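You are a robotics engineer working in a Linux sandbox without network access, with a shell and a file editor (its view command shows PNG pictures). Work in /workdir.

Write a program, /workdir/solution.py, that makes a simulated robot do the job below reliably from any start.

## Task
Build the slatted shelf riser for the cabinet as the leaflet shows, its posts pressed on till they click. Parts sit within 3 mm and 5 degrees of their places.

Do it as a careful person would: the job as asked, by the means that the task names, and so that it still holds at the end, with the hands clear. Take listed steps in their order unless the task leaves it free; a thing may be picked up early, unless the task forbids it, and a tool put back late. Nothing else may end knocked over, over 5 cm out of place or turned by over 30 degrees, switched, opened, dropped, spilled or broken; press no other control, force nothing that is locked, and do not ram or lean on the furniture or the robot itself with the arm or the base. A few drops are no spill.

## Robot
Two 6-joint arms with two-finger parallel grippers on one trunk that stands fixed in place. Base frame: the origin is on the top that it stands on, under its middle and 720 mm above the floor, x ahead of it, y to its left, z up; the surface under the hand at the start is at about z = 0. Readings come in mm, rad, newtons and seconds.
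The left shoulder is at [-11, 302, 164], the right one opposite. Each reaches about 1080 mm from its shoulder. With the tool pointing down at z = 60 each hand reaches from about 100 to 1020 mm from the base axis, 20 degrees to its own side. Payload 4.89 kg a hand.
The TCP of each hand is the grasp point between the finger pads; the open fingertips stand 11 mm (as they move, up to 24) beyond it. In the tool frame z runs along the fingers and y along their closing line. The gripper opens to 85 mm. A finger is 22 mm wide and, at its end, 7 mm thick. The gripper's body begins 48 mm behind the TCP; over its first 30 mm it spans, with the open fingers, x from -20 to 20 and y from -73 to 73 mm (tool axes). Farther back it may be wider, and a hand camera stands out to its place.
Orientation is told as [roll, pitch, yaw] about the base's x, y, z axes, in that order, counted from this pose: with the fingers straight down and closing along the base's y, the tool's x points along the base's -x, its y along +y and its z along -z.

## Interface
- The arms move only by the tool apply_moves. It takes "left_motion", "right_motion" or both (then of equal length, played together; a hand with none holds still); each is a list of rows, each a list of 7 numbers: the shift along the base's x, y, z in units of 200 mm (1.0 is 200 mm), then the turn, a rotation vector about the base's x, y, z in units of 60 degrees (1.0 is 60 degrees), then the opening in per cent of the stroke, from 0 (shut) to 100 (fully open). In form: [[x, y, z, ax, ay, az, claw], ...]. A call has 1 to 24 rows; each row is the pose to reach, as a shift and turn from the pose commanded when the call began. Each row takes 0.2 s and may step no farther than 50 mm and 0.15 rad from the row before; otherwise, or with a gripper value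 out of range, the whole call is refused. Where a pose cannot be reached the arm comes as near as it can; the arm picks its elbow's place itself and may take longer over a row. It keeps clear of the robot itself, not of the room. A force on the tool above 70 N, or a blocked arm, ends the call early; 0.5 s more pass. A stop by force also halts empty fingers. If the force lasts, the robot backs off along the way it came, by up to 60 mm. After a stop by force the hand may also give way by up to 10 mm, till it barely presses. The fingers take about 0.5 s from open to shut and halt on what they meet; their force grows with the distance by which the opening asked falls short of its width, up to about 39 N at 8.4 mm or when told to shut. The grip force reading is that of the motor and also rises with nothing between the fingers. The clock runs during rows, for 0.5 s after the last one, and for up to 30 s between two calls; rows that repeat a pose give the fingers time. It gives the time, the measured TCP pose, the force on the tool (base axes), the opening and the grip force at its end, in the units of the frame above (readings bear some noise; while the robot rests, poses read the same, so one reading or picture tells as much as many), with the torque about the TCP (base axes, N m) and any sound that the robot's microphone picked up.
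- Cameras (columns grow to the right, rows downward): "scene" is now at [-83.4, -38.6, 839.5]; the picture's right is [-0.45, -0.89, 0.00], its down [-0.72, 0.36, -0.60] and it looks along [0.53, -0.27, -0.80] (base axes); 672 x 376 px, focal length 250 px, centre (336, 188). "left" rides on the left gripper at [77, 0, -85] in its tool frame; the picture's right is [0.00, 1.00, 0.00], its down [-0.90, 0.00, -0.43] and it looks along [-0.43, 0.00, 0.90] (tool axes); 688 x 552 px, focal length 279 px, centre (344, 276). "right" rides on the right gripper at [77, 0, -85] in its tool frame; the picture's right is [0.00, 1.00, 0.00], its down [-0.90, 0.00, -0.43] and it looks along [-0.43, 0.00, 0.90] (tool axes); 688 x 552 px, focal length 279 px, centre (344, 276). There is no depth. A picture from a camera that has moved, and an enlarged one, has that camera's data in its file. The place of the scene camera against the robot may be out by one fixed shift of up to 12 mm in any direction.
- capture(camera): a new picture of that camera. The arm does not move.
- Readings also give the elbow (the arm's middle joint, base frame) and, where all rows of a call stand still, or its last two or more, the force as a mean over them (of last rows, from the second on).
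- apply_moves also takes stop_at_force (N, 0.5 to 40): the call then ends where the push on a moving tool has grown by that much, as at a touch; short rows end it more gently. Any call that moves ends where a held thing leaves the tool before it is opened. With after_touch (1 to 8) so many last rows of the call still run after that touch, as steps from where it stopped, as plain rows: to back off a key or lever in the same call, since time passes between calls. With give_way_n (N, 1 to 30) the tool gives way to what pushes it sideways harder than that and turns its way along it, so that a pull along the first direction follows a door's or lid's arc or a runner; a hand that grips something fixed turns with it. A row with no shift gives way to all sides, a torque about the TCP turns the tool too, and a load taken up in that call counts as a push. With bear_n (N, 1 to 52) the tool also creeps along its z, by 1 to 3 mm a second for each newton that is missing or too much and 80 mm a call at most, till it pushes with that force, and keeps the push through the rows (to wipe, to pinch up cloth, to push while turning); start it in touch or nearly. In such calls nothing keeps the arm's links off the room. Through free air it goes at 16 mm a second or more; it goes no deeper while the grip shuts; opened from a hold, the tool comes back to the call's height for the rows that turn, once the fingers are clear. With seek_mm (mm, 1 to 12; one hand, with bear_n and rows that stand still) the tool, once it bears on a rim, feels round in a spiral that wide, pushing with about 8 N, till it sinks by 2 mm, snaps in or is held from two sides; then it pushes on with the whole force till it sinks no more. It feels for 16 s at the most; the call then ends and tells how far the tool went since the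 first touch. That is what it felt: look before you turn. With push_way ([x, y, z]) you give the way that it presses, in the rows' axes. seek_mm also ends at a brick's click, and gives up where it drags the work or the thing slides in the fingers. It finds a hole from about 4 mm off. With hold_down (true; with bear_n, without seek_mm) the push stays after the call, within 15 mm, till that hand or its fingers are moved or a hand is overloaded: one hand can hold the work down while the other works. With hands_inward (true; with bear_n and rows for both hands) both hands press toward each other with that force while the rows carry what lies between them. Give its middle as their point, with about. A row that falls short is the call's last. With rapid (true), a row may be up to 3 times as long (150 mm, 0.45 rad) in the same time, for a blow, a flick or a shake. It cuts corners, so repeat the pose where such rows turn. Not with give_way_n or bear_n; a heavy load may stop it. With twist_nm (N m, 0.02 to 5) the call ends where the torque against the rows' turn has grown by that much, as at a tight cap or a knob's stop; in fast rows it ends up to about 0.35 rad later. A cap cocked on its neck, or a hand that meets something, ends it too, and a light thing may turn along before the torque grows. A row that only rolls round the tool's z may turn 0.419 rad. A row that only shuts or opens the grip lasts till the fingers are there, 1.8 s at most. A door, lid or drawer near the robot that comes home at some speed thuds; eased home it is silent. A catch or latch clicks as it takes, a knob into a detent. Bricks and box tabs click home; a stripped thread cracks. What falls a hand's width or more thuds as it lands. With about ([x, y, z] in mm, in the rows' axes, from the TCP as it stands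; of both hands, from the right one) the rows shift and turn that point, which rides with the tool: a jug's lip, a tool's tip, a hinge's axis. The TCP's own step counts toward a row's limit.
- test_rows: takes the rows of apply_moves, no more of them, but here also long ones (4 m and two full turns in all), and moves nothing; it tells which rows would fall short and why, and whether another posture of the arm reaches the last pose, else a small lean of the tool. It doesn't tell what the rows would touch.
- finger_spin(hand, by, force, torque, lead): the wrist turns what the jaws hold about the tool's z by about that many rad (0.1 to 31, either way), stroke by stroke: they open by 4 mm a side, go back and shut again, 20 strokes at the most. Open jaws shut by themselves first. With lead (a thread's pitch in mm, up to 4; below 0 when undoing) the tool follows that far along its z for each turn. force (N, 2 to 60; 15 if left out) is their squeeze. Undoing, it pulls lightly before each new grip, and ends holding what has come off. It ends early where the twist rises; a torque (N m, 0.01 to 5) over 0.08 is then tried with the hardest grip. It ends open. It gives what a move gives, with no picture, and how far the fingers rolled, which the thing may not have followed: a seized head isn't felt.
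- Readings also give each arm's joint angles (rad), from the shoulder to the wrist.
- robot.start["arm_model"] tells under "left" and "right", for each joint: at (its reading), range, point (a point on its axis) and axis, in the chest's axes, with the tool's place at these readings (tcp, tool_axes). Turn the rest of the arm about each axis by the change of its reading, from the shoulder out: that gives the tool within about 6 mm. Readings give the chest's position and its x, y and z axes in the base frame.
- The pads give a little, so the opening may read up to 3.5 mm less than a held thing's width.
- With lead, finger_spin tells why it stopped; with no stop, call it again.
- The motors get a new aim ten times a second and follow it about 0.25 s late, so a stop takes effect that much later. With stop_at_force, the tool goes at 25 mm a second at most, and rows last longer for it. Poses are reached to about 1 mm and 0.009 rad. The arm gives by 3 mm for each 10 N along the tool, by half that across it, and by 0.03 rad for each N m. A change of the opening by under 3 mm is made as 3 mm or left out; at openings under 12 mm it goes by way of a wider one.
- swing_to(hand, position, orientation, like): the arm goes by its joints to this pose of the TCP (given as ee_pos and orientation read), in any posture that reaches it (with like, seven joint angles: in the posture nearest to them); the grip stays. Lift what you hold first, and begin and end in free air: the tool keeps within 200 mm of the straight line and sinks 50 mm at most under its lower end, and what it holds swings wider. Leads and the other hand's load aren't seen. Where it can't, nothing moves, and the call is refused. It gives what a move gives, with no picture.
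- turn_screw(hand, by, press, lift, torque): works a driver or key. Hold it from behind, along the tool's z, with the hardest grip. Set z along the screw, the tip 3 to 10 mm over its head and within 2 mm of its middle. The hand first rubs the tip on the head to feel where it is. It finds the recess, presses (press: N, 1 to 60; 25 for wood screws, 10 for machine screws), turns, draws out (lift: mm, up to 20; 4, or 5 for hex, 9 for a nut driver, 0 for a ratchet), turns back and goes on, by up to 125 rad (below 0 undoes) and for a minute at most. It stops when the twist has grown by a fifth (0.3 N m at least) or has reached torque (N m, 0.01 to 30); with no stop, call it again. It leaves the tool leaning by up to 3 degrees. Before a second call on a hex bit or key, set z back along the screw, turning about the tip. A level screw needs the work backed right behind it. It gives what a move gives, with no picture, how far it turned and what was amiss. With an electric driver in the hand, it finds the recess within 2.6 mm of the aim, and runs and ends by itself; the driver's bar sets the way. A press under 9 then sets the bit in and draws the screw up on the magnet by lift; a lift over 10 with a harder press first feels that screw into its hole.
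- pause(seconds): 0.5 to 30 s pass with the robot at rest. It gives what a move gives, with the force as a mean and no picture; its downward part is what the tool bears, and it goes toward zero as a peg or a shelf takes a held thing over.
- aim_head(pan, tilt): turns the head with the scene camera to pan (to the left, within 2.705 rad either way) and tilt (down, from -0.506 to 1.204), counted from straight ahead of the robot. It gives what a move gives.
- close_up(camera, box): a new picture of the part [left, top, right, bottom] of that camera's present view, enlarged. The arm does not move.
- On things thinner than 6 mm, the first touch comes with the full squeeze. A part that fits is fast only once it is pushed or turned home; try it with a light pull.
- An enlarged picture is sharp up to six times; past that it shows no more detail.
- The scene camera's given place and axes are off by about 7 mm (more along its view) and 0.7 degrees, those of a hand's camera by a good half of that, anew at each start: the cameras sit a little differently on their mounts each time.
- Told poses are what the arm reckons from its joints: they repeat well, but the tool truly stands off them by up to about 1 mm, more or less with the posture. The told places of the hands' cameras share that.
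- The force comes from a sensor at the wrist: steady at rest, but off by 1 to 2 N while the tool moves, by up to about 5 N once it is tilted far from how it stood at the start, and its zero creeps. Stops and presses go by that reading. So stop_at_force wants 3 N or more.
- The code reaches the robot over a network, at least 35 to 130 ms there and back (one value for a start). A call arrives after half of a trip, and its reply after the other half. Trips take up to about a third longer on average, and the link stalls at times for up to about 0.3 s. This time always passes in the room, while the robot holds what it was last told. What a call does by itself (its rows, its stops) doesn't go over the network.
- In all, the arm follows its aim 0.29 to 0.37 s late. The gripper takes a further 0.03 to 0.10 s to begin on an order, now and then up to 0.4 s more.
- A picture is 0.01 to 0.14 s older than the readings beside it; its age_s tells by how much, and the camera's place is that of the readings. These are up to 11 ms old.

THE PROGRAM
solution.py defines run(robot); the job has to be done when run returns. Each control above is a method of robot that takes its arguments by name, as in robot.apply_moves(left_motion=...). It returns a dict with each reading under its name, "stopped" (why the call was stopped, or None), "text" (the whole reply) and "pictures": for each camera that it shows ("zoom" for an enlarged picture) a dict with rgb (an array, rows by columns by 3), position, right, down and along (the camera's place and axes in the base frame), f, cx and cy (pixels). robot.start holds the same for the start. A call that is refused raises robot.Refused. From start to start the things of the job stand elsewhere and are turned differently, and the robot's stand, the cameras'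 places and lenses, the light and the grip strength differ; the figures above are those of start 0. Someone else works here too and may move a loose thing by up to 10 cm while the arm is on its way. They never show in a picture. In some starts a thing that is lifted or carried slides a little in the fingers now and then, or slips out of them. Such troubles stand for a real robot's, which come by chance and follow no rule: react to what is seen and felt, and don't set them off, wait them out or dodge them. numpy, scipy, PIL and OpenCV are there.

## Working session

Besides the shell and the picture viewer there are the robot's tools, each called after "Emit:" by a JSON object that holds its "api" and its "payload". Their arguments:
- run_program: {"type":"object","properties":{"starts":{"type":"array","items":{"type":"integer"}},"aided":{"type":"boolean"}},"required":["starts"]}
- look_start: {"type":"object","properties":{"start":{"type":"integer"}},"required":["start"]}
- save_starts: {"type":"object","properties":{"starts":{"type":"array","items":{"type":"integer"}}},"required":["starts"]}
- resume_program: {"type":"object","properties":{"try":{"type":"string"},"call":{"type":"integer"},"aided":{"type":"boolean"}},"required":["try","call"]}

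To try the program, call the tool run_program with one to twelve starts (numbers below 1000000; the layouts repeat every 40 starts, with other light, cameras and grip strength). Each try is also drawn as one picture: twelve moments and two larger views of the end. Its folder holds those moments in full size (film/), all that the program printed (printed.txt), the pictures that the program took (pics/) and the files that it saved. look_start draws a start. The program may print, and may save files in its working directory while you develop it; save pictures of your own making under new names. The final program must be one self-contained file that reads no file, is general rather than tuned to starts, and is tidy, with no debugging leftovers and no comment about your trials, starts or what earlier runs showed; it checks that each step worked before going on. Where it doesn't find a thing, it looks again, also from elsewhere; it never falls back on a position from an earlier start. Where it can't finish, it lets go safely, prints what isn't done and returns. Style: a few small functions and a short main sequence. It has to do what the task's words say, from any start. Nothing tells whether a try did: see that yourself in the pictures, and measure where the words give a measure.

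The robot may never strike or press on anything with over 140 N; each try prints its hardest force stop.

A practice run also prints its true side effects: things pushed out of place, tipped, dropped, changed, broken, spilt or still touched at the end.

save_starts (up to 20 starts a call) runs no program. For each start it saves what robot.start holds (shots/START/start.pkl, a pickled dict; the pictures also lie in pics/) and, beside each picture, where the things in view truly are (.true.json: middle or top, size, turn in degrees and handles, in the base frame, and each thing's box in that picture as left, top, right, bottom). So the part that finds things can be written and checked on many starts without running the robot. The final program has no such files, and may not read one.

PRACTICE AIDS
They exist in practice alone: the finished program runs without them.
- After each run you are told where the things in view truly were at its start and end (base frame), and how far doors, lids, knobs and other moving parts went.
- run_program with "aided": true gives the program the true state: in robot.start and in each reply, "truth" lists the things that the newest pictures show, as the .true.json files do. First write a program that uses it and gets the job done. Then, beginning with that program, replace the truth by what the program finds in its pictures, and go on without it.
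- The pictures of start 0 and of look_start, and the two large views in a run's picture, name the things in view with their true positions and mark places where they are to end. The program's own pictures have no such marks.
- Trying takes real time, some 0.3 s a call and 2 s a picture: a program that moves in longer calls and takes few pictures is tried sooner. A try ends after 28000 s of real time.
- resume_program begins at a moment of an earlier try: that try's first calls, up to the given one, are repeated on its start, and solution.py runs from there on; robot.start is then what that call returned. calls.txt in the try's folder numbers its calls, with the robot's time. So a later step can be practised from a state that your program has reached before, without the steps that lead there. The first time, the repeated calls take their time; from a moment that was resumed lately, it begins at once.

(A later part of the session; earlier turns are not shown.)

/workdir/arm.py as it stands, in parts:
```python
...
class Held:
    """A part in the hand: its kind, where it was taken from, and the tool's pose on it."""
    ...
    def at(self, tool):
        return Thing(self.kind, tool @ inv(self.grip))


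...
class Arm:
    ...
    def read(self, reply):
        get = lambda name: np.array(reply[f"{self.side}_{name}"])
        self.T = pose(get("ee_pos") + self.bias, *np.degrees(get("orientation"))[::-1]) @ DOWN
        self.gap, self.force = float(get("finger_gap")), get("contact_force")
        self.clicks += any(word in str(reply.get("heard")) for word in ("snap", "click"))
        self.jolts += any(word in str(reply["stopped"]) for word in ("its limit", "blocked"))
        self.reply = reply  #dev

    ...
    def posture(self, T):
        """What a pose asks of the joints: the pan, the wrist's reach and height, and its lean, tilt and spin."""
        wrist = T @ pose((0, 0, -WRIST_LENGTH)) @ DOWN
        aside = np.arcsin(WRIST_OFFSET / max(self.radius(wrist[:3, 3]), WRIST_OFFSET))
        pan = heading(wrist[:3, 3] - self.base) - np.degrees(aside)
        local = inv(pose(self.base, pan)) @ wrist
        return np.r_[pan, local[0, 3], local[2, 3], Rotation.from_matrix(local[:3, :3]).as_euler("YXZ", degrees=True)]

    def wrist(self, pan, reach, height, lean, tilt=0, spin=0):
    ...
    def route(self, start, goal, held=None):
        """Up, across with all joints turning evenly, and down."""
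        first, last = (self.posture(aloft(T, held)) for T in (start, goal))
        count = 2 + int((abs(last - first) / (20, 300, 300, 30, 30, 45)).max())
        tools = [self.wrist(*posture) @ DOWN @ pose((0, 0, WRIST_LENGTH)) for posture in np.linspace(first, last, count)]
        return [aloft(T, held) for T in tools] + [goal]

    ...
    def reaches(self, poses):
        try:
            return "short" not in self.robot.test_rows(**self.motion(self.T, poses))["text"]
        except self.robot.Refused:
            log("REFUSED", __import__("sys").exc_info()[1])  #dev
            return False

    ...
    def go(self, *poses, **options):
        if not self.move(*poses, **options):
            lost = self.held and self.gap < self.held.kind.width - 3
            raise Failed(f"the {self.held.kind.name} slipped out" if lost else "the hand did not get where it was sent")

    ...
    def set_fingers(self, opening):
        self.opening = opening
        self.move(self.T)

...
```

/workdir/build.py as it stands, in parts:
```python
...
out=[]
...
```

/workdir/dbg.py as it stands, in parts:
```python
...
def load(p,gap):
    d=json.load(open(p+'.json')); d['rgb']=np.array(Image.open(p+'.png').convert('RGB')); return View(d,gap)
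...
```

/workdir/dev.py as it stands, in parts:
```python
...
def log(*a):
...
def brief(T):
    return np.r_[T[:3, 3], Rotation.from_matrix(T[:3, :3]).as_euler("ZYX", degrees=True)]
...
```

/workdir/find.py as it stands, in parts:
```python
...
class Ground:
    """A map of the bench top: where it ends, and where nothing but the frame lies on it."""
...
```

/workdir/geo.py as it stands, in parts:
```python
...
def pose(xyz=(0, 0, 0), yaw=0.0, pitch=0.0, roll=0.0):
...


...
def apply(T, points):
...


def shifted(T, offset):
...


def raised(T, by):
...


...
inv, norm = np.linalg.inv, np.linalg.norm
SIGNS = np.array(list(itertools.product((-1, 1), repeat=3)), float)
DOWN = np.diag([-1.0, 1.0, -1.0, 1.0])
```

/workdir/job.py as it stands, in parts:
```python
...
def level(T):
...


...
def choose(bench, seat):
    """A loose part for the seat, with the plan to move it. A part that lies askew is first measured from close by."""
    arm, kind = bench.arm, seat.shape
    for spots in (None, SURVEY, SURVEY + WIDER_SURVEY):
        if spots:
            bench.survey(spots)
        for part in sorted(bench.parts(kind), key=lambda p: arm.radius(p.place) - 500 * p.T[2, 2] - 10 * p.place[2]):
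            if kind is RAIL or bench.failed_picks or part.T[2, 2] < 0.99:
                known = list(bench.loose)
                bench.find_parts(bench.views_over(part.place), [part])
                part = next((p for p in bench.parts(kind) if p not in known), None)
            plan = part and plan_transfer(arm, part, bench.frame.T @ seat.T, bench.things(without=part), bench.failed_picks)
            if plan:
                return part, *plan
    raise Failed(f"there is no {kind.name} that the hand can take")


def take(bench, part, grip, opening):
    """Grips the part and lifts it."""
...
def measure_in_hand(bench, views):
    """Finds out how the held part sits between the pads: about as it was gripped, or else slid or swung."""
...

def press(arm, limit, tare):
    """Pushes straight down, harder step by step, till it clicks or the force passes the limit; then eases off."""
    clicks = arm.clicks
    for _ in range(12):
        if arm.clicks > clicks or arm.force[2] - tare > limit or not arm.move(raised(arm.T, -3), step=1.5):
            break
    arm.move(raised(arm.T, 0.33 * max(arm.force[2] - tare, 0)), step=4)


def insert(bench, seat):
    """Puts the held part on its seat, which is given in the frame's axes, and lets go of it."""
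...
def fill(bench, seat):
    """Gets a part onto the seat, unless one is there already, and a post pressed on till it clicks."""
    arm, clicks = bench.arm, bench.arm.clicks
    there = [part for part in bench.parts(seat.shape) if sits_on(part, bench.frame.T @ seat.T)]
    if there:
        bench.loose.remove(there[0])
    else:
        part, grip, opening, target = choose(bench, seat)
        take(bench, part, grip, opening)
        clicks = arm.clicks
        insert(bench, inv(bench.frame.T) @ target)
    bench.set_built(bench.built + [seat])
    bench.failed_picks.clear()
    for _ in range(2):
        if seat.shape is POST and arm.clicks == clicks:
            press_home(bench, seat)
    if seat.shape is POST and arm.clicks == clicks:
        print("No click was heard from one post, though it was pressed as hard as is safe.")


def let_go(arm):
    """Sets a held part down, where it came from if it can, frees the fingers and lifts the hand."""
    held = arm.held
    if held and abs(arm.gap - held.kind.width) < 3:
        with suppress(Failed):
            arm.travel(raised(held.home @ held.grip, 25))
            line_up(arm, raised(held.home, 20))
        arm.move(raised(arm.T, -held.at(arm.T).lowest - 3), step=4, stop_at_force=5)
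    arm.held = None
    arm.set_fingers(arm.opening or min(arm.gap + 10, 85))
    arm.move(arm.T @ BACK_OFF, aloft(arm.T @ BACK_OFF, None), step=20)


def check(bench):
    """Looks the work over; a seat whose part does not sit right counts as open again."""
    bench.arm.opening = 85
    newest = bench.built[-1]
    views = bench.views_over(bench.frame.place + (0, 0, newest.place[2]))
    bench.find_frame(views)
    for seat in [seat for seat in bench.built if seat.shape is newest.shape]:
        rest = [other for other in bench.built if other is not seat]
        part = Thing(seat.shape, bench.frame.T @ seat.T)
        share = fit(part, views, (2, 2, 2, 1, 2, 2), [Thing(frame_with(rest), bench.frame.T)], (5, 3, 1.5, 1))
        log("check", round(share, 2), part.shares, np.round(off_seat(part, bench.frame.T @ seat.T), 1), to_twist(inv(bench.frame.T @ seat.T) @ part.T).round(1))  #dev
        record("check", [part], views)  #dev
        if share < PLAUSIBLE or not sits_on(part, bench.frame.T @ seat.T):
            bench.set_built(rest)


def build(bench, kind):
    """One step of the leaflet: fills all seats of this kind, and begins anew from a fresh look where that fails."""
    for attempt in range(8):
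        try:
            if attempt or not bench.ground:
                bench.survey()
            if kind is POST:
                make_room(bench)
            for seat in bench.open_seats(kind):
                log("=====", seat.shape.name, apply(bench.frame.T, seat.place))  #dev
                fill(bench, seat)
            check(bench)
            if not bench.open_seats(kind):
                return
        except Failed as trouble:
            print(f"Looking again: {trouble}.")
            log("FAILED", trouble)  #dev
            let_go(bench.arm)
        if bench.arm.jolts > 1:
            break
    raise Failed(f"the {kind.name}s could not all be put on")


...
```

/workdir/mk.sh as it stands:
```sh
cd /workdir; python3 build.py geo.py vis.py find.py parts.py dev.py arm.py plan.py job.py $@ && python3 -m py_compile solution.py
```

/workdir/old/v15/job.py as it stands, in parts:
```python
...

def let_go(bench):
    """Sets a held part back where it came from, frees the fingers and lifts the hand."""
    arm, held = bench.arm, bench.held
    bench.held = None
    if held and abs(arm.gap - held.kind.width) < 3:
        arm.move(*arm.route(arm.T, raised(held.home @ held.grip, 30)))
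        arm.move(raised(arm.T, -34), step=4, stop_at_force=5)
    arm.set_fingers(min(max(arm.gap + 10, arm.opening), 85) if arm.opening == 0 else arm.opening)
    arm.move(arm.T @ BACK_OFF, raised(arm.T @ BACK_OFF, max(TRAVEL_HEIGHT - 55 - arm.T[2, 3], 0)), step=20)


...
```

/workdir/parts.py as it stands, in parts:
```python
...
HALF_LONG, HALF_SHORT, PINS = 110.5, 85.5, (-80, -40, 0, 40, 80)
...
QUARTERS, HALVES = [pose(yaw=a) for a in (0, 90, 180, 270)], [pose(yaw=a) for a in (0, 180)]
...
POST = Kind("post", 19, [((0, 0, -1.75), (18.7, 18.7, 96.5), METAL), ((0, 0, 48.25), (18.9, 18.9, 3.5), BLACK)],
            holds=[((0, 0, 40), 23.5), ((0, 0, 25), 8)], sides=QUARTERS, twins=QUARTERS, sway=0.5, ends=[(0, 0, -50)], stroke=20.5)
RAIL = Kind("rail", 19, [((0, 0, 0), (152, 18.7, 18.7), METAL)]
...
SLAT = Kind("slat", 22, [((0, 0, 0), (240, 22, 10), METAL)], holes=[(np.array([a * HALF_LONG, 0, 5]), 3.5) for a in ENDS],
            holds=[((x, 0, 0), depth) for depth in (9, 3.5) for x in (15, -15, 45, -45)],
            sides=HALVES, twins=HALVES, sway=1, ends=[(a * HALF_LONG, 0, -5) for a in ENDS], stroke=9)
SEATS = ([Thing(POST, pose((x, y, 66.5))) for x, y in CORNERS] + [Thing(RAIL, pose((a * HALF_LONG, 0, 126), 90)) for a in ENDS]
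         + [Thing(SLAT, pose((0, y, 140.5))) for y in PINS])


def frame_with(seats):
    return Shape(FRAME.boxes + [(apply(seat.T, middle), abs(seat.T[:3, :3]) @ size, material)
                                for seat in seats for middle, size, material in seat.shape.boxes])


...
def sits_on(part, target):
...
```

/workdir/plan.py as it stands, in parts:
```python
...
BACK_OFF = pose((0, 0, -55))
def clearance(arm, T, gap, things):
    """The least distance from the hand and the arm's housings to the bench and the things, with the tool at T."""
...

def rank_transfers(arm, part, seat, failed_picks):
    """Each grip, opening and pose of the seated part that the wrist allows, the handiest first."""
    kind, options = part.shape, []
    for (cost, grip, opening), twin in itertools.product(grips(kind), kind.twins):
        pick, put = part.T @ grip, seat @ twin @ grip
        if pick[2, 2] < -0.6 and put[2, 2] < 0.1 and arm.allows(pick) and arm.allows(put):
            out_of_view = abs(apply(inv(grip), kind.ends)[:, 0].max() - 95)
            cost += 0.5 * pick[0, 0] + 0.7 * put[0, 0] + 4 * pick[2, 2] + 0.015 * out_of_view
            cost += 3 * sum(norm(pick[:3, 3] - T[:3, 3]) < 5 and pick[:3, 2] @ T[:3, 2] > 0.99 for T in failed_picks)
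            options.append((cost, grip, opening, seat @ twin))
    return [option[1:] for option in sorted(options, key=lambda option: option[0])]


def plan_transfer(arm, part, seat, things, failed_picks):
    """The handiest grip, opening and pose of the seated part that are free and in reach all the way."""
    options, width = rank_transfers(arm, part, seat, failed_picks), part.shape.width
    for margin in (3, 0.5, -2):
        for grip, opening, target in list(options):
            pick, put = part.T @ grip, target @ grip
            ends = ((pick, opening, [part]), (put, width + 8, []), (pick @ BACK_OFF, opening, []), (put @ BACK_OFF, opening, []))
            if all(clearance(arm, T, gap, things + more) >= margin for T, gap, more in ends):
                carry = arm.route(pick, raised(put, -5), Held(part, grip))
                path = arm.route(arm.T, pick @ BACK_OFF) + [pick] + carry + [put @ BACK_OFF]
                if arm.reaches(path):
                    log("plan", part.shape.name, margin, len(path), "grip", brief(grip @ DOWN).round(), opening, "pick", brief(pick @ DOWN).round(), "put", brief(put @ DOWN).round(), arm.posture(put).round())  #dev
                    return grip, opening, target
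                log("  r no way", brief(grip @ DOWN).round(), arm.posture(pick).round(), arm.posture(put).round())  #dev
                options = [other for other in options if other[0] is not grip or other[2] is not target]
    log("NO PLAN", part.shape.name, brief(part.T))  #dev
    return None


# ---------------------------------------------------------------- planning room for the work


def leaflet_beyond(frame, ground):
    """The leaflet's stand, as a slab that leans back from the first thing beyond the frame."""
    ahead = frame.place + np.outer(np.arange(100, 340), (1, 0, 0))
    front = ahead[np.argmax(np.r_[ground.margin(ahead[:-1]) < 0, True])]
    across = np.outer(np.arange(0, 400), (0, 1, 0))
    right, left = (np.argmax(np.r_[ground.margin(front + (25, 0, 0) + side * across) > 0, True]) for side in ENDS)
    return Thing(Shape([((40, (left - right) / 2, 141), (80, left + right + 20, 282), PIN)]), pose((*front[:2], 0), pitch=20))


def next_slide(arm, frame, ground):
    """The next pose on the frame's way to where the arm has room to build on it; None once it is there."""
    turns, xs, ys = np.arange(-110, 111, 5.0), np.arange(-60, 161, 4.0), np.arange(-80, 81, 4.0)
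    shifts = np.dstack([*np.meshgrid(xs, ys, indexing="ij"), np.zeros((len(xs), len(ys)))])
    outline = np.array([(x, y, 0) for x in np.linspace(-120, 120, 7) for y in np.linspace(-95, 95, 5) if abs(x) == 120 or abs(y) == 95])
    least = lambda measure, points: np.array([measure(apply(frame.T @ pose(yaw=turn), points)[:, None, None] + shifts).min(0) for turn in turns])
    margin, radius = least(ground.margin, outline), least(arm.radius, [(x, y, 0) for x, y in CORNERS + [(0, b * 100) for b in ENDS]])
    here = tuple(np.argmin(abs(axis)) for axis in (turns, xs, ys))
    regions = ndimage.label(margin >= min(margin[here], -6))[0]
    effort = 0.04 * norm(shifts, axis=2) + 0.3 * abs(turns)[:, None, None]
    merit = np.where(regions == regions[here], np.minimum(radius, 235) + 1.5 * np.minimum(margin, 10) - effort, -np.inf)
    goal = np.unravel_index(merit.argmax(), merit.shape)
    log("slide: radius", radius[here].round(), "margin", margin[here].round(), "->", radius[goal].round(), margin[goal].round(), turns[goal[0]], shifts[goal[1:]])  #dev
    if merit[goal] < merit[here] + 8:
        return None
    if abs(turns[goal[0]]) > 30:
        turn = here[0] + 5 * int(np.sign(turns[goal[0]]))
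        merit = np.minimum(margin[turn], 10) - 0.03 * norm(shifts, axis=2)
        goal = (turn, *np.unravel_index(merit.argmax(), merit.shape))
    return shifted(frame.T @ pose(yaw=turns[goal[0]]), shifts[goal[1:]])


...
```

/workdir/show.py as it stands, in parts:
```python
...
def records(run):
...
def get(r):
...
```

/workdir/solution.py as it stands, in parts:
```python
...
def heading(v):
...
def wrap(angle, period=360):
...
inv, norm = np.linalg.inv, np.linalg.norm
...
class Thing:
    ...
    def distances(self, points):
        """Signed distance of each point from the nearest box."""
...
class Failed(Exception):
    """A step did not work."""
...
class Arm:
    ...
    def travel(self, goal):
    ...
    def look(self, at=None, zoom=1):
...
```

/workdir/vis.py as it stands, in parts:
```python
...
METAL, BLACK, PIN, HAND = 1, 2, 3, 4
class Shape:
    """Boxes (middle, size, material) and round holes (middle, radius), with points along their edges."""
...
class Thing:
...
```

View /tmp/o.png

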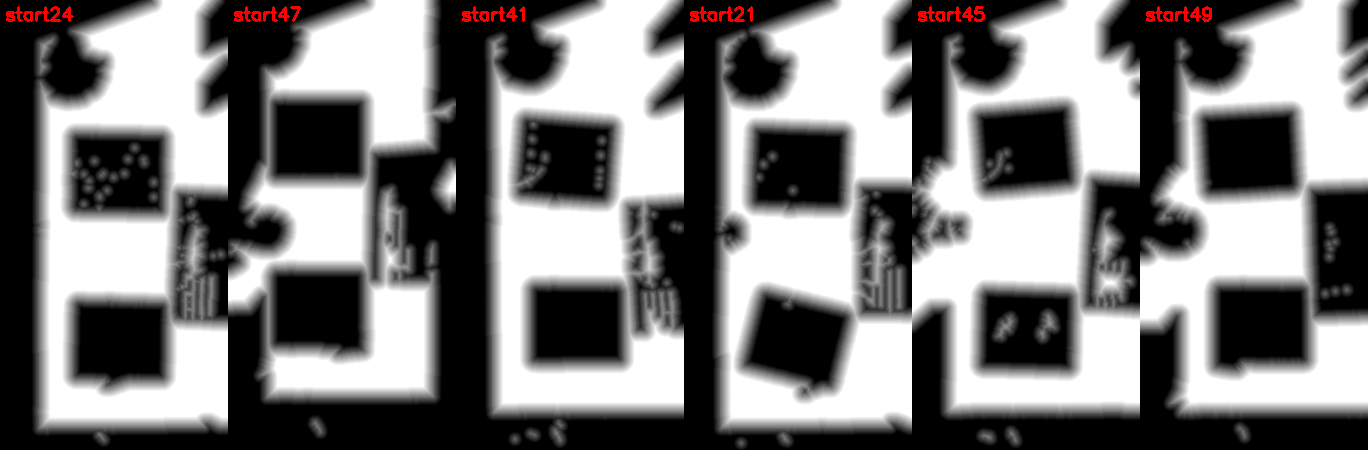

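```bash
cd /workdir; python3 - <<'E'
import re
s=open('plan.py').read()
a=s.index('def plan_transfer'); b=s.index('# ---------------------------------------------------------------- planning room')
s=s[:a]+'''def plan_transfer(arm, part, places, things, failed_picks):
    """The handiest grip, opening and final pose of the part that are free and in reach all the way.
    Earlier places come first, unless a later one leaves the hand more room."""
    for margin, place in itertools.product((3, 0.5, -2), places):
        for grip, opening, target in rank_transfers(arm, part, place, failed_picks):
            pick, put = part.T @ grip, target @ grip
            ends = ((pick, opening, [part]), (put, part.shape.width + 8, []), (pick @ BACK_OFF, opening, []), (put @ BACK_OFF, opening, []))
            if all(clearance(arm, T, gap, things + more) >= margin for T, gap, more in ends):
                carry = arm.route(pick, raised(put, -5), Held(part, grip))
                path = arm.route(arm.T, pick @ BACK_OFF) + [pick] + carry + [put @ BACK_OFF]
                if arm.reaches(path):
                    log("plan", part.shape.name, margin, len(path), "grip", brief(grip @ DOWN).round(), opening, "pick", brief(pick @ DOWN).round(), "put", brief(put @ DOWN).round(), arm.posture(put).round(), "place", [place is p for p in places].index(True))  #dev
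                    return grip, opening, target
                log("  r no way", brief(grip @ DOWN).round(), arm.posture(pick).round(), arm.posture(put).round())  #dev
    log("NO PLAN", part.shape.name, brief(part.T))  #dev
    return None


'''+s[b:]
s=s.replace('''def rank_transfers(arm, part, seat, failed_picks):
    """Each grip, opening and pose of the seated part that the wrist allows, the handiest first."""''','''def rank_transfers(arm, part, place, failed_picks):
    """Each grip, opening and pose of the part in that place that the wrist allows, the handiest first."""''')
s=s.replace("part.T @ grip, seat @ twin @ grip","part.T @ grip, place @ twin @ grip").replace("opening, seat @ twin))","opening, place @ twin))")
a=s.index('    across = np.outer(np.arange(0, 400)'); b=s.index('def next_slide')
s=s[:a]+'''    across = front + np.outer(np.arange(-400, 401), (0, 1, 0))
    free = np.clip(ground.margin(across + (25, 0, 0)), -5, 25)
    middle = across[ndimage.uniform_filter1d(free, LEAFLET_WIDTH, mode="constant", cval=25).argmin()]
    return Thing(Shape([((40, 0, 141), (80, LEAFLET_WIDTH + 30, 282), PIN)]), pose((*middle[:2], 0), pitch=20))


'''+s[b:]
s=s.replace('''# ---------------------------------------------------------------- planning room for the work

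''','''# ---------------------------------------------------------------- planning room for the work

LEAFLET_WIDTH = 420

''')
open('plan.py','w').write(s)
s=open('parts.py').read()
s=s.replace('''            holds=[((0, 0, 40), 23.5), ((0, 0, 25), 8)], sides=QUARTERS, twins=QUARTERS, sway=0.5, ends=[(0, 0, -50)], stroke=20.5)''',
'''            holds=[((0, 0, 40), 23.5), ((0, 0, 25), 8), ((0, 0, 25), 3), ((0, 0, 10), 8)],
            sides=QUARTERS + [quarter @ pose(pitch=90) @ half for quarter in QUARTERS for half in HALVES], twins=QUARTERS,
            sway=0.5, ends=[(0, 0, -50)], stroke=20.5)''')
open('parts.py','w').write(s)
E
sh mk.sh
cat > t_leaf.py <<'E'
from show import *
import os,re
os.chdir('/tmp'); import solution as S; os.chdir('/workdir')
for run in sorted(os.listdir('runs')):
    if run[:3] not in ('016','018','019'): continue
    R=records(run); i=next(i for i,r in enumerate(R) if r['tag']=='loose'); old,vs=get(R[i]); fr,_=get(R[i-1])
    g=Ground(vs,apply(fr[0].T,SIGNS*(126,101,0)))
    L=S.leaflet_beyond(fr[0],g); lay=int(run.split('start')[1])%40
    t=[l for l in open('/tmp/sum.txt') if l.strip().startswith(f'{lay} leaflet')]
    print(run,L.place[:2].round(),t[0].split('[')[1][:20] if t else '',flush=True)
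E
python3 t_leaf.py; cat tools_sum.py; ls shots | head -50 | tr '\n' ' '; ls shots/24 shots/24/pics
```

```text
016_start40 [ 488. -409.] (580, -411, 133, -91
016_start41 [ 521. -546.] 
016_start43 [ 512. -438.] (604, -437, 133, -89
016_start44 [ 508. -514.] (607, -510, 133, -85
016_start56 [ 524. -518.] (618, -516, 133, -89
016_start69 [ 513. -534.] (612, -529, 133, -86
016_start74 [ 535. -525.] 
016_start79 [ 463. -333.] (558, -340, 133, -90
018_start45 [ 529. -456.] 
018_start46 [ 481. -422.] (572, -418, 133, -87
018_start47 [ 419. -366.] (514, -376, 133, -91
018_start48 [ 535. -410.] (626, -408, 133, -88
018_start49 [ 514. -494.] 
018_start50 [ 515. -457.] 
018_start52 [ 520. -488.] 
018_start53 [ 466. -482.] 
018_start57 [ 530. -268.] (628, -275, 133, -91
018_start59 [ 533. -407.] (629, -411, 133, -92
018_start60 [ 526. -389.] (614, -385, 133, -87
018_start96 [ 524. -516.] (618, -516, 133, -89
019_start21 [ 532. -485.] 
019_start23 [ 534. -461.] 
019_start24 [ 522. -501.] (616, -507, 133, -93
019_start25 [ 528. -486.] 
019_start27 [ 440. -478.] 
019_start30 [ 517. -447.] (611, -453, 133, -92
import json,pickle,glob
for i in range(40):
    s=pickle.load(open(f'shots/{i}/start.pkl','rb'))
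    T={}
    for c in ('scene','left','right'):
        for t in json.load(open(f'shots/{i}/pics/000_{c}.true.json'))['things']:
            k=(t['name'],tuple(t.get('centre',t.get('top',[0,0,0]))))
            if k not in T or 'yaw' in t: T[k]=t
    print('==',i,'L',s['left_ee_pos'],'R',s['right_ee_pos'],'head',s.get('head pan, tilt'),s['pictures']['scene']['position'].round(), s['arm_model']['right']['point'][0], s['arm_model']['left']['point'][0])
    for n in sorted(set(k[0] for k in T)):
        l=[t for k,t in T.items() if k[0]==n]
        print('   ',i,n,len(l),[ ((*[int(x) for x in t['centre']],int(t['yaw']),t['tilt']) if 'yaw' in t else t) for t in l], set(tuple(int(x) for x in t.get('size',[])) for t in l))
0 1 10 11 12 13 14 15 16 17 18 19 2 20 21 22 23 24 25 26 27 28 29 3 30 31 32 33 34 35 36 37 38 39 4 5 6 7 8 9 shots/24:
pics
start.pkl

shots/24/pics:
000_left.json
000_left.png
000_left.true.json
000_right.json
000_right.png
000_right.true.json
000_scene.json
000_scene.png
000_scene.true.json
```

```bash
cd /workdir; python3 - <<'E'
s=open('parts.py').read()
s=s.replace('''

def frame_with(seats):''','''# Where on the frame's floor a fallen post can be put down for a new grip: standing, or else lying.
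RESTS = {POST: [pose((0, 0, 62.5), yaw) for yaw in (0, 30, 60)] + [pose((0, 0, 22), yaw, 90) for yaw in (0, 180)]}


def frame_with(seats):''')
s=s.replace("for y in PINS])\n# Where","for y in PINS])\n\n# Where")
open('parts.py','w').write(s)
s=open('job.py').read()
s=s.replace('''    """A loose part for the seat, with the plan to move it. A part that lies askew is first measured from close by."""''',
'''    """A loose part for the seat, with the plan to move it there or to a rest. One that lies askew is first measured from close by."""''')
s=s.replace('''            plan = part and plan_transfer(arm, part, bench.frame.T @ seat.T, bench.things(without=part), bench.failed_picks)
''','''            places = [bench.frame.T @ T for T in (seat.T, *RESTS.get(kind, ()))]
            plan = part and plan_transfer(arm, part, places, bench.things(without=part), bench.failed_picks)
''')
s=s.replace('''        part, grip, opening, target = choose(bench, seat)
        take(bench, part, grip, opening)
        clicks = arm.clicks
        insert(bench, inv(bench.frame.T) @ target)
''','''        target = fetch(bench, seat)
        clicks = arm.clicks
        insert(bench, inv(bench.frame.T) @ target)
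''')
a=s.index('def let_go(arm):'); b=s.index('def check(bench):')
letgo=s[a:b]; s=s[:a]+s[b:]
s=s.replace('def press(arm, limit, tare):', letgo+'''def fetch(bench, seat):
    """Takes a part for the seat and gives the pose that it is to have there. One that lies badly is put down and gripped anew."""
    for _ in range(3):
        part, grip, opening, target = choose(bench, seat)
        take(bench, part, grip, opening)
        if sits_on(Thing(seat.shape, target), bench.frame.T @ seat.T):
            return target
        bench.arm.held.home = target
        let_go(bench)
        bench.loose.append(Thing(seat.shape, target))
    raise Failed(f"no grip on the {seat.shape.name} lets it reach its seat")


def press(arm, limit, tare):''')
s=s.replace('''def let_go(arm):
    """Sets a held part down, where it came from if it can, frees the fingers and lifts the hand."""
    held = arm.held
''','''def let_go(bench):
    """Sets a held part down, at its home if it can, frees the fingers and lifts the hand."""
    arm, held = bench.arm, bench.arm.held
''')
s=s.replace('''            arm.travel(raised(held.home @ held.grip, 25))
''','''            arm.travel(raised(held.home @ held.grip, 35))
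            measure_in_hand(bench, [arm.look()])
''')
s=s.replace("let_go(bench.arm)","let_go(bench)")
open('job.py','w').write(s)
E
sh mk.sh; sed -n '/^def let_go/,/^def press(/p' job.py
cat > t_lie.py <<'E'
import os; os.chdir('/tmp'); import sys; sys.path.insert(0,'/workdir')
import solution as S, pickle, numpy as np, time, json, glob
from solution import pose, Thing, apply, inv
S.LOG=open('/dev/null','w')
class R:
    start=pickle.load(open('/workdir/shots/16/start.pkl','rb'))
arm=S.Arm(R(),'right')
arm.reaches=lambda path: all(arm.posture(T)[1]>165 for T in path)
rng=np.random.default_rng(int(sys.argv[1]))
runs=[r for r in sorted(glob.glob('/workdir/runs/01[68]*'))]
for n in range(int(sys.argv[2])):
    run=runs[rng.integers(len(runs))]
    Rec=pickle.load(open(run+'/records.pkl','rb'))
    loose=next(r for r in Rec if r['tag']=='loose')['things']
    F=[r for r in Rec if r['tag']=='frame'][-1]['things'][0][1]
    posts=[T for k,T in loose if k=='post']; rails=[Thing(S.RAIL,T) for k,T in loose if k=='rail']
    c=np.mean([T[:3,3] for T in posts],0); yaw=S.wrap(S.heading(posts[0][:3,0]),90)
    tray=Thing(S.TRAY,S.level(pose(c,yaw)@pose((0,-60,0))))
    leaf=Thing(S.Shape([((40,0,141),(80,450,282),3)]),pose((F[0,3]+135,F[1,3],0),pitch=20))
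    seats=sorted(S.SEATS[:4],key=lambda seat: apply(F,seat.place)@(-1,0.3,0))
    frame=Thing(S.frame_with(seats[:3]),F)
    while True:
        p=posts[rng.integers(4)][:3,3]; a=rng.uniform(0,360); flip=rng.random()<0.15
        T=pose((p[0]+rng.normal()*8,p[1]+rng.normal()*8,13.5),a)@pose((55,0,0),pitch=-90 if flip else 90)
        part=Thing(S.POST,T)
        if all(t.distances(apply(T,S.POST.points)).min()>0 for t in rails+[frame]): break
    if tray.distances(apply(T,S.POST.points)).min()<0: part.T=S.raised(T,6)
    things=[frame,tray,leaf]+rails; out=[]; t=time.time()
    for k in range(3):
        places=[F@X for X in (seats[3].T,*S.RESTS[S.POST])]
        plan=S.plan_transfer(arm,part,places,things,[])
        if not plan: out.append('NONE'); break
        g,o,tg=plan; i=int(np.argmin([min(abs(tg-P@tw).max() for tw in S.QUARTERS) for P in places]))
        room=min(S.clearance(arm,part.T@g,o,things+[part]),S.clearance(arm,tg@g,27,things))
        out.append(f"place{i} th{np.degrees(np.arccos(-g[2,2])):.0f} z{g[2,3]:.0f} room{room:.0f}")
        if i==0: break
        part=Thing(S.POST,tg)
    print(run[-7:],T[:2,3].round(),round(a),out,round(time.time()-t),flush=True)
E
(timeout 550 python3 t_lie.py 1 25 > /tmp/l1.txt &  timeout 550 python3 t_lie.py 2 25 > /tmp/l2.txt; wait); cat /tmp/l1.txt /tmp/l2.txt
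```

```text
def let_go(bench):
    """Sets a held part down, at its home if it can, frees the fingers and lifts the hand."""
    arm, held = bench.arm, bench.arm.held
    if held and abs(arm.gap - held.kind.width) < 3:
        with suppress(Failed):
            arm.travel(raised(held.home @ held.grip, 35))
            measure_in_hand(bench, [arm.look()])
            line_up(arm, raised(held.home, 20))
        arm.move(raised(arm.T, -held.at(arm.T).lowest - 3), step=4, stop_at_force=5)
    arm.held = None
    arm.set_fingers(arm.opening or min(arm.gap + 10, 85))
    arm.move(arm.T @ BACK_OFF, aloft(arm.T @ BACK_OFF, None), step=20)


def fetch(bench, seat):
    """Takes a part for the seat and gives the pose that it is to have there. One that lies badly is put down and gripped anew."""
    for _ in range(3):
        part, grip, opening, target = choose(bench, seat)
        take(bench, part, grip, opening)
        if sits_on(Thing(seat.shape, target), bench.frame.T @ seat.T):
            return target
        bench.arm.held.home = target
        let_go(bench)
        bench.loose.append(Thing(seat.shape, target))
    raise Failed(f"no grip on the {seat.shape.name} lets it reach its seat")


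def press(arm, limit, tare):
start46 [ 364. -643.] 342 ['place0 th90 z25 room8'] 0
start59 [ 312. -696.] 298 ['place0 th75 z30 room5'] 0
start59 [ 227. -726.] 194 ['place0 th90 z10 room4'] 0
start43 [ 255. -682.] 101 ['place0 th90 z25 room8'] 0
start53 [ 189. -653.] 195 ['place0 th90 z25 room4'] 0
start52 [ 360. -720.] 224 ['place0 th90 z25 room8'] 0
start43 [ 200. -664.] 190 ['place0 th90 z25 room4'] 0
start40 [ 270. -673.] 213 ['place0 th90 z25 room8'] 0
start59 [ 317. -703.] 308 ['place0 th75 z31 room6'] 0
start41 [ 338. -707.] 3 ['place0 th75 z30 room8'] 0
start69 [ 397. -661.] 77 ['place0 th75 z30 room8'] 0
start69 [ 318. -689.] 174 ['place0 th90 z25 room8'] 0
start44 [ 241. -712.] 238 ['place0 th90 z25 room4'] 0
start59 [ 327. -688.] 23 ['place0 th75 z30 room8'] 0
start53 [ 394. -647.] 359 ['place0 th90 z10 room8'] 0
start59 [ 288. -704.] 275 ['place0 th75 z30 room7'] 0
start41 [ 275. -667.] 131 ['place0 th90 z25 room8'] 0
start52 [ 268. -697.] 102 ['place0 th90 z10 room8'] 0
start56 [ 386. -756.] 279 ['place0 th90 z25 room8'] 0
start96 [ 350. -755.] 248 ['place0 th90 z25 room4'] 0
start60 [ 322. -621.] 48 ['place4 th135 z4 room6', 'place0 th75 z31 room7'] 9
start56 [ 314. -757.] 189 ['place0 th75 z30 room8'] 0
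start53 [ 389. -693.] 305 ['place0 th90 z25 room8'] 0
start69 [ 387. -664.] 83 ['place0 th75 z30 room8'] 0
start79 [ 181. -650.] 250 ['place0 th75 z30 room4'] 0
start57 [ 256. -522.] 107 ['place4 th135 z-6 room1', 'place0 th75 z31 room7'] 5
start57 [ 412. -608.] 68 ['place0 th75 z30 room8'] 0
start74 [ 305. -654.] 54 ['place0 th75 z30 room4'] 0
start56 [ 335. -711.] 348 ['place0 th75 z30 room8'] 0
start74 [ 227. -654.] 184 ['place0 th90 z25 room7'] 0
start60 [ 314. -719.] 170 ['place0 th90 z25 room8'] 0
start96 [ 316. -705.] 186 ['place0 th90 z25 room8'] 0
start45 [ 222. -760.] 221 ['place0 th75 z30 room1'] 13
start59 [ 312. -713.] 188 ['place0 th90 z25 room3'] 0
start74 [ 236. -687.] 164 ['place0 th90 z25 room8'] 0
start52 [ 228. -695.] 181 ['place0 th90 z25 room3'] 0
start59 [ 319. -702.] 182 ['place0 th90 z25 room8'] 0
start96 [ 425. -734.] 15 ['place0 th75 z30 room8'] 0
start41 [ 233. -681.] 161 ['place0 th90 z10 room8'] 0
start96 [ 222. -707.] 188 ['place0 th75 z30 room4'] 0
start79 [ 288. -600.] 109 ['place0 th90 z10 room6'] 0
start45 [ 326. -703.] 21 ['place0 th75 z30 room8'] 0
start96 [ 392. -702.] 67 ['place0 th75 z15 room4'] 0
start41 [ 298. -679.] 286 ['place0 th90 z25 room8'] 0
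start59 [ 279. -656.] 92 ['place0 th90 z25 room4'] 0
start41 [ 356. -653.] 351 ['place0 th75 z30 room8'] 0
start79 [ 250. -671.] 201 ['place0 th90 z25 room3'] 0
start48 [ 432. -625.] 38 ['place0 th75 z30 room5'] 0
start46 [ 222. -589.] 93 ['place0 th90 z25 room4'] 0
start43 [ 407. -716.] 340 ['place0 th75 z30 room5'] 0/workdir/t_lie.py:31: UserWarning: Gimbal lock detected. Setting third angle to zero since it is not possible to uniquely determine all angles.
  plan=S.plan_transfer(arm,part,places,things,[])
/workdir/t_lie.py:31: UserWarning: Gimbal lock detected. Setting third angle to zero since it is not possible to uniquely determine all angles.
  plan=S.plan_transfer(arm,part,places,things,[])
```

```bash
cd /workdir; python3 - <<'E'
s=open('arm.py').read()
s=s.replace('''        return np.r_[pan, local[0, 3], local[2, 3], Rotation.from_matrix(local[:3, :3]).as_euler("YXZ", degrees=True)]
''','''        lean, tilt, spin = heading(local[[2, 0], 2]), heading((norm(local[1, :2]), -local[1, 2])), heading(local[1, [1, 0]])
        return np.array([pan, local[0, 3], local[2, 3], lean, tilt, spin])
''')
open('arm.py','w').write(s)
import numpy as np
from geo import *
for k in range(3):
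    local=np.eye(4); local[:3,:3]=Rotation.random().as_matrix()
    print(Rotation.from_matrix(local[:3, :3]).as_euler("YXZ", degrees=True), heading(local[[2, 0], 2]), heading((norm(local[1, :2]), -local[1, 2])), heading(local[1, [1, 0]]))
E
cat > hook.py <<'E'
_take, COUNT = take, {}
def take(bench, part, grip, opening):
    _take(bench, part, grip, opening)
    arm, kind = bench.arm, part.shape
    rng = np.random.default_rng(int(abs(arm.robot.start["left_ee_pos"][0]) * 10) + len(kind.name) + len(kind.boxes))
    COUNT[kind] = COUNT.get(kind, 0) + 1
    which = rng.integers(1, 5) if kind is POST else rng.integers(1, 3)
    if kind is not SLAT and COUNT[kind] == which:
        a = rng.uniform(0, 2 * np.pi)
        goal = shifted(arm.T, (8 * np.cos(a), 8 * np.sin(a), rng.uniform(5, 40))) @ pose(pitch=rng.uniform(-10, 10), roll=rng.uniform(-6, 6))
        arm.go(goal)
        log("DROP", kind.name, brief(arm.held.at(arm.T).T))
        arm.set_fingers(kind.width + 12)
        arm.go(raised(arm.T, 30))
        arm.set_fingers(0)
        raise Failed("dropped on purpose")
_build = build
def build(bench, kind):
    if kind is POST:
        _build(bench, kind)
E
sh mk.sh hook.py
```

```text
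[-52.98876113  25.46590265  77.07426067] -52.98876112668816 25.465902651432813 77.07426066668087
[-39.44395398   8.07144977  53.39077534] -39.443953984449095 8.07144977223069 53.39077534494496
[-90.02522825 -24.86121204 141.26226762] -90.02522825396396 -24.861212037462543 141.26226762112782
```

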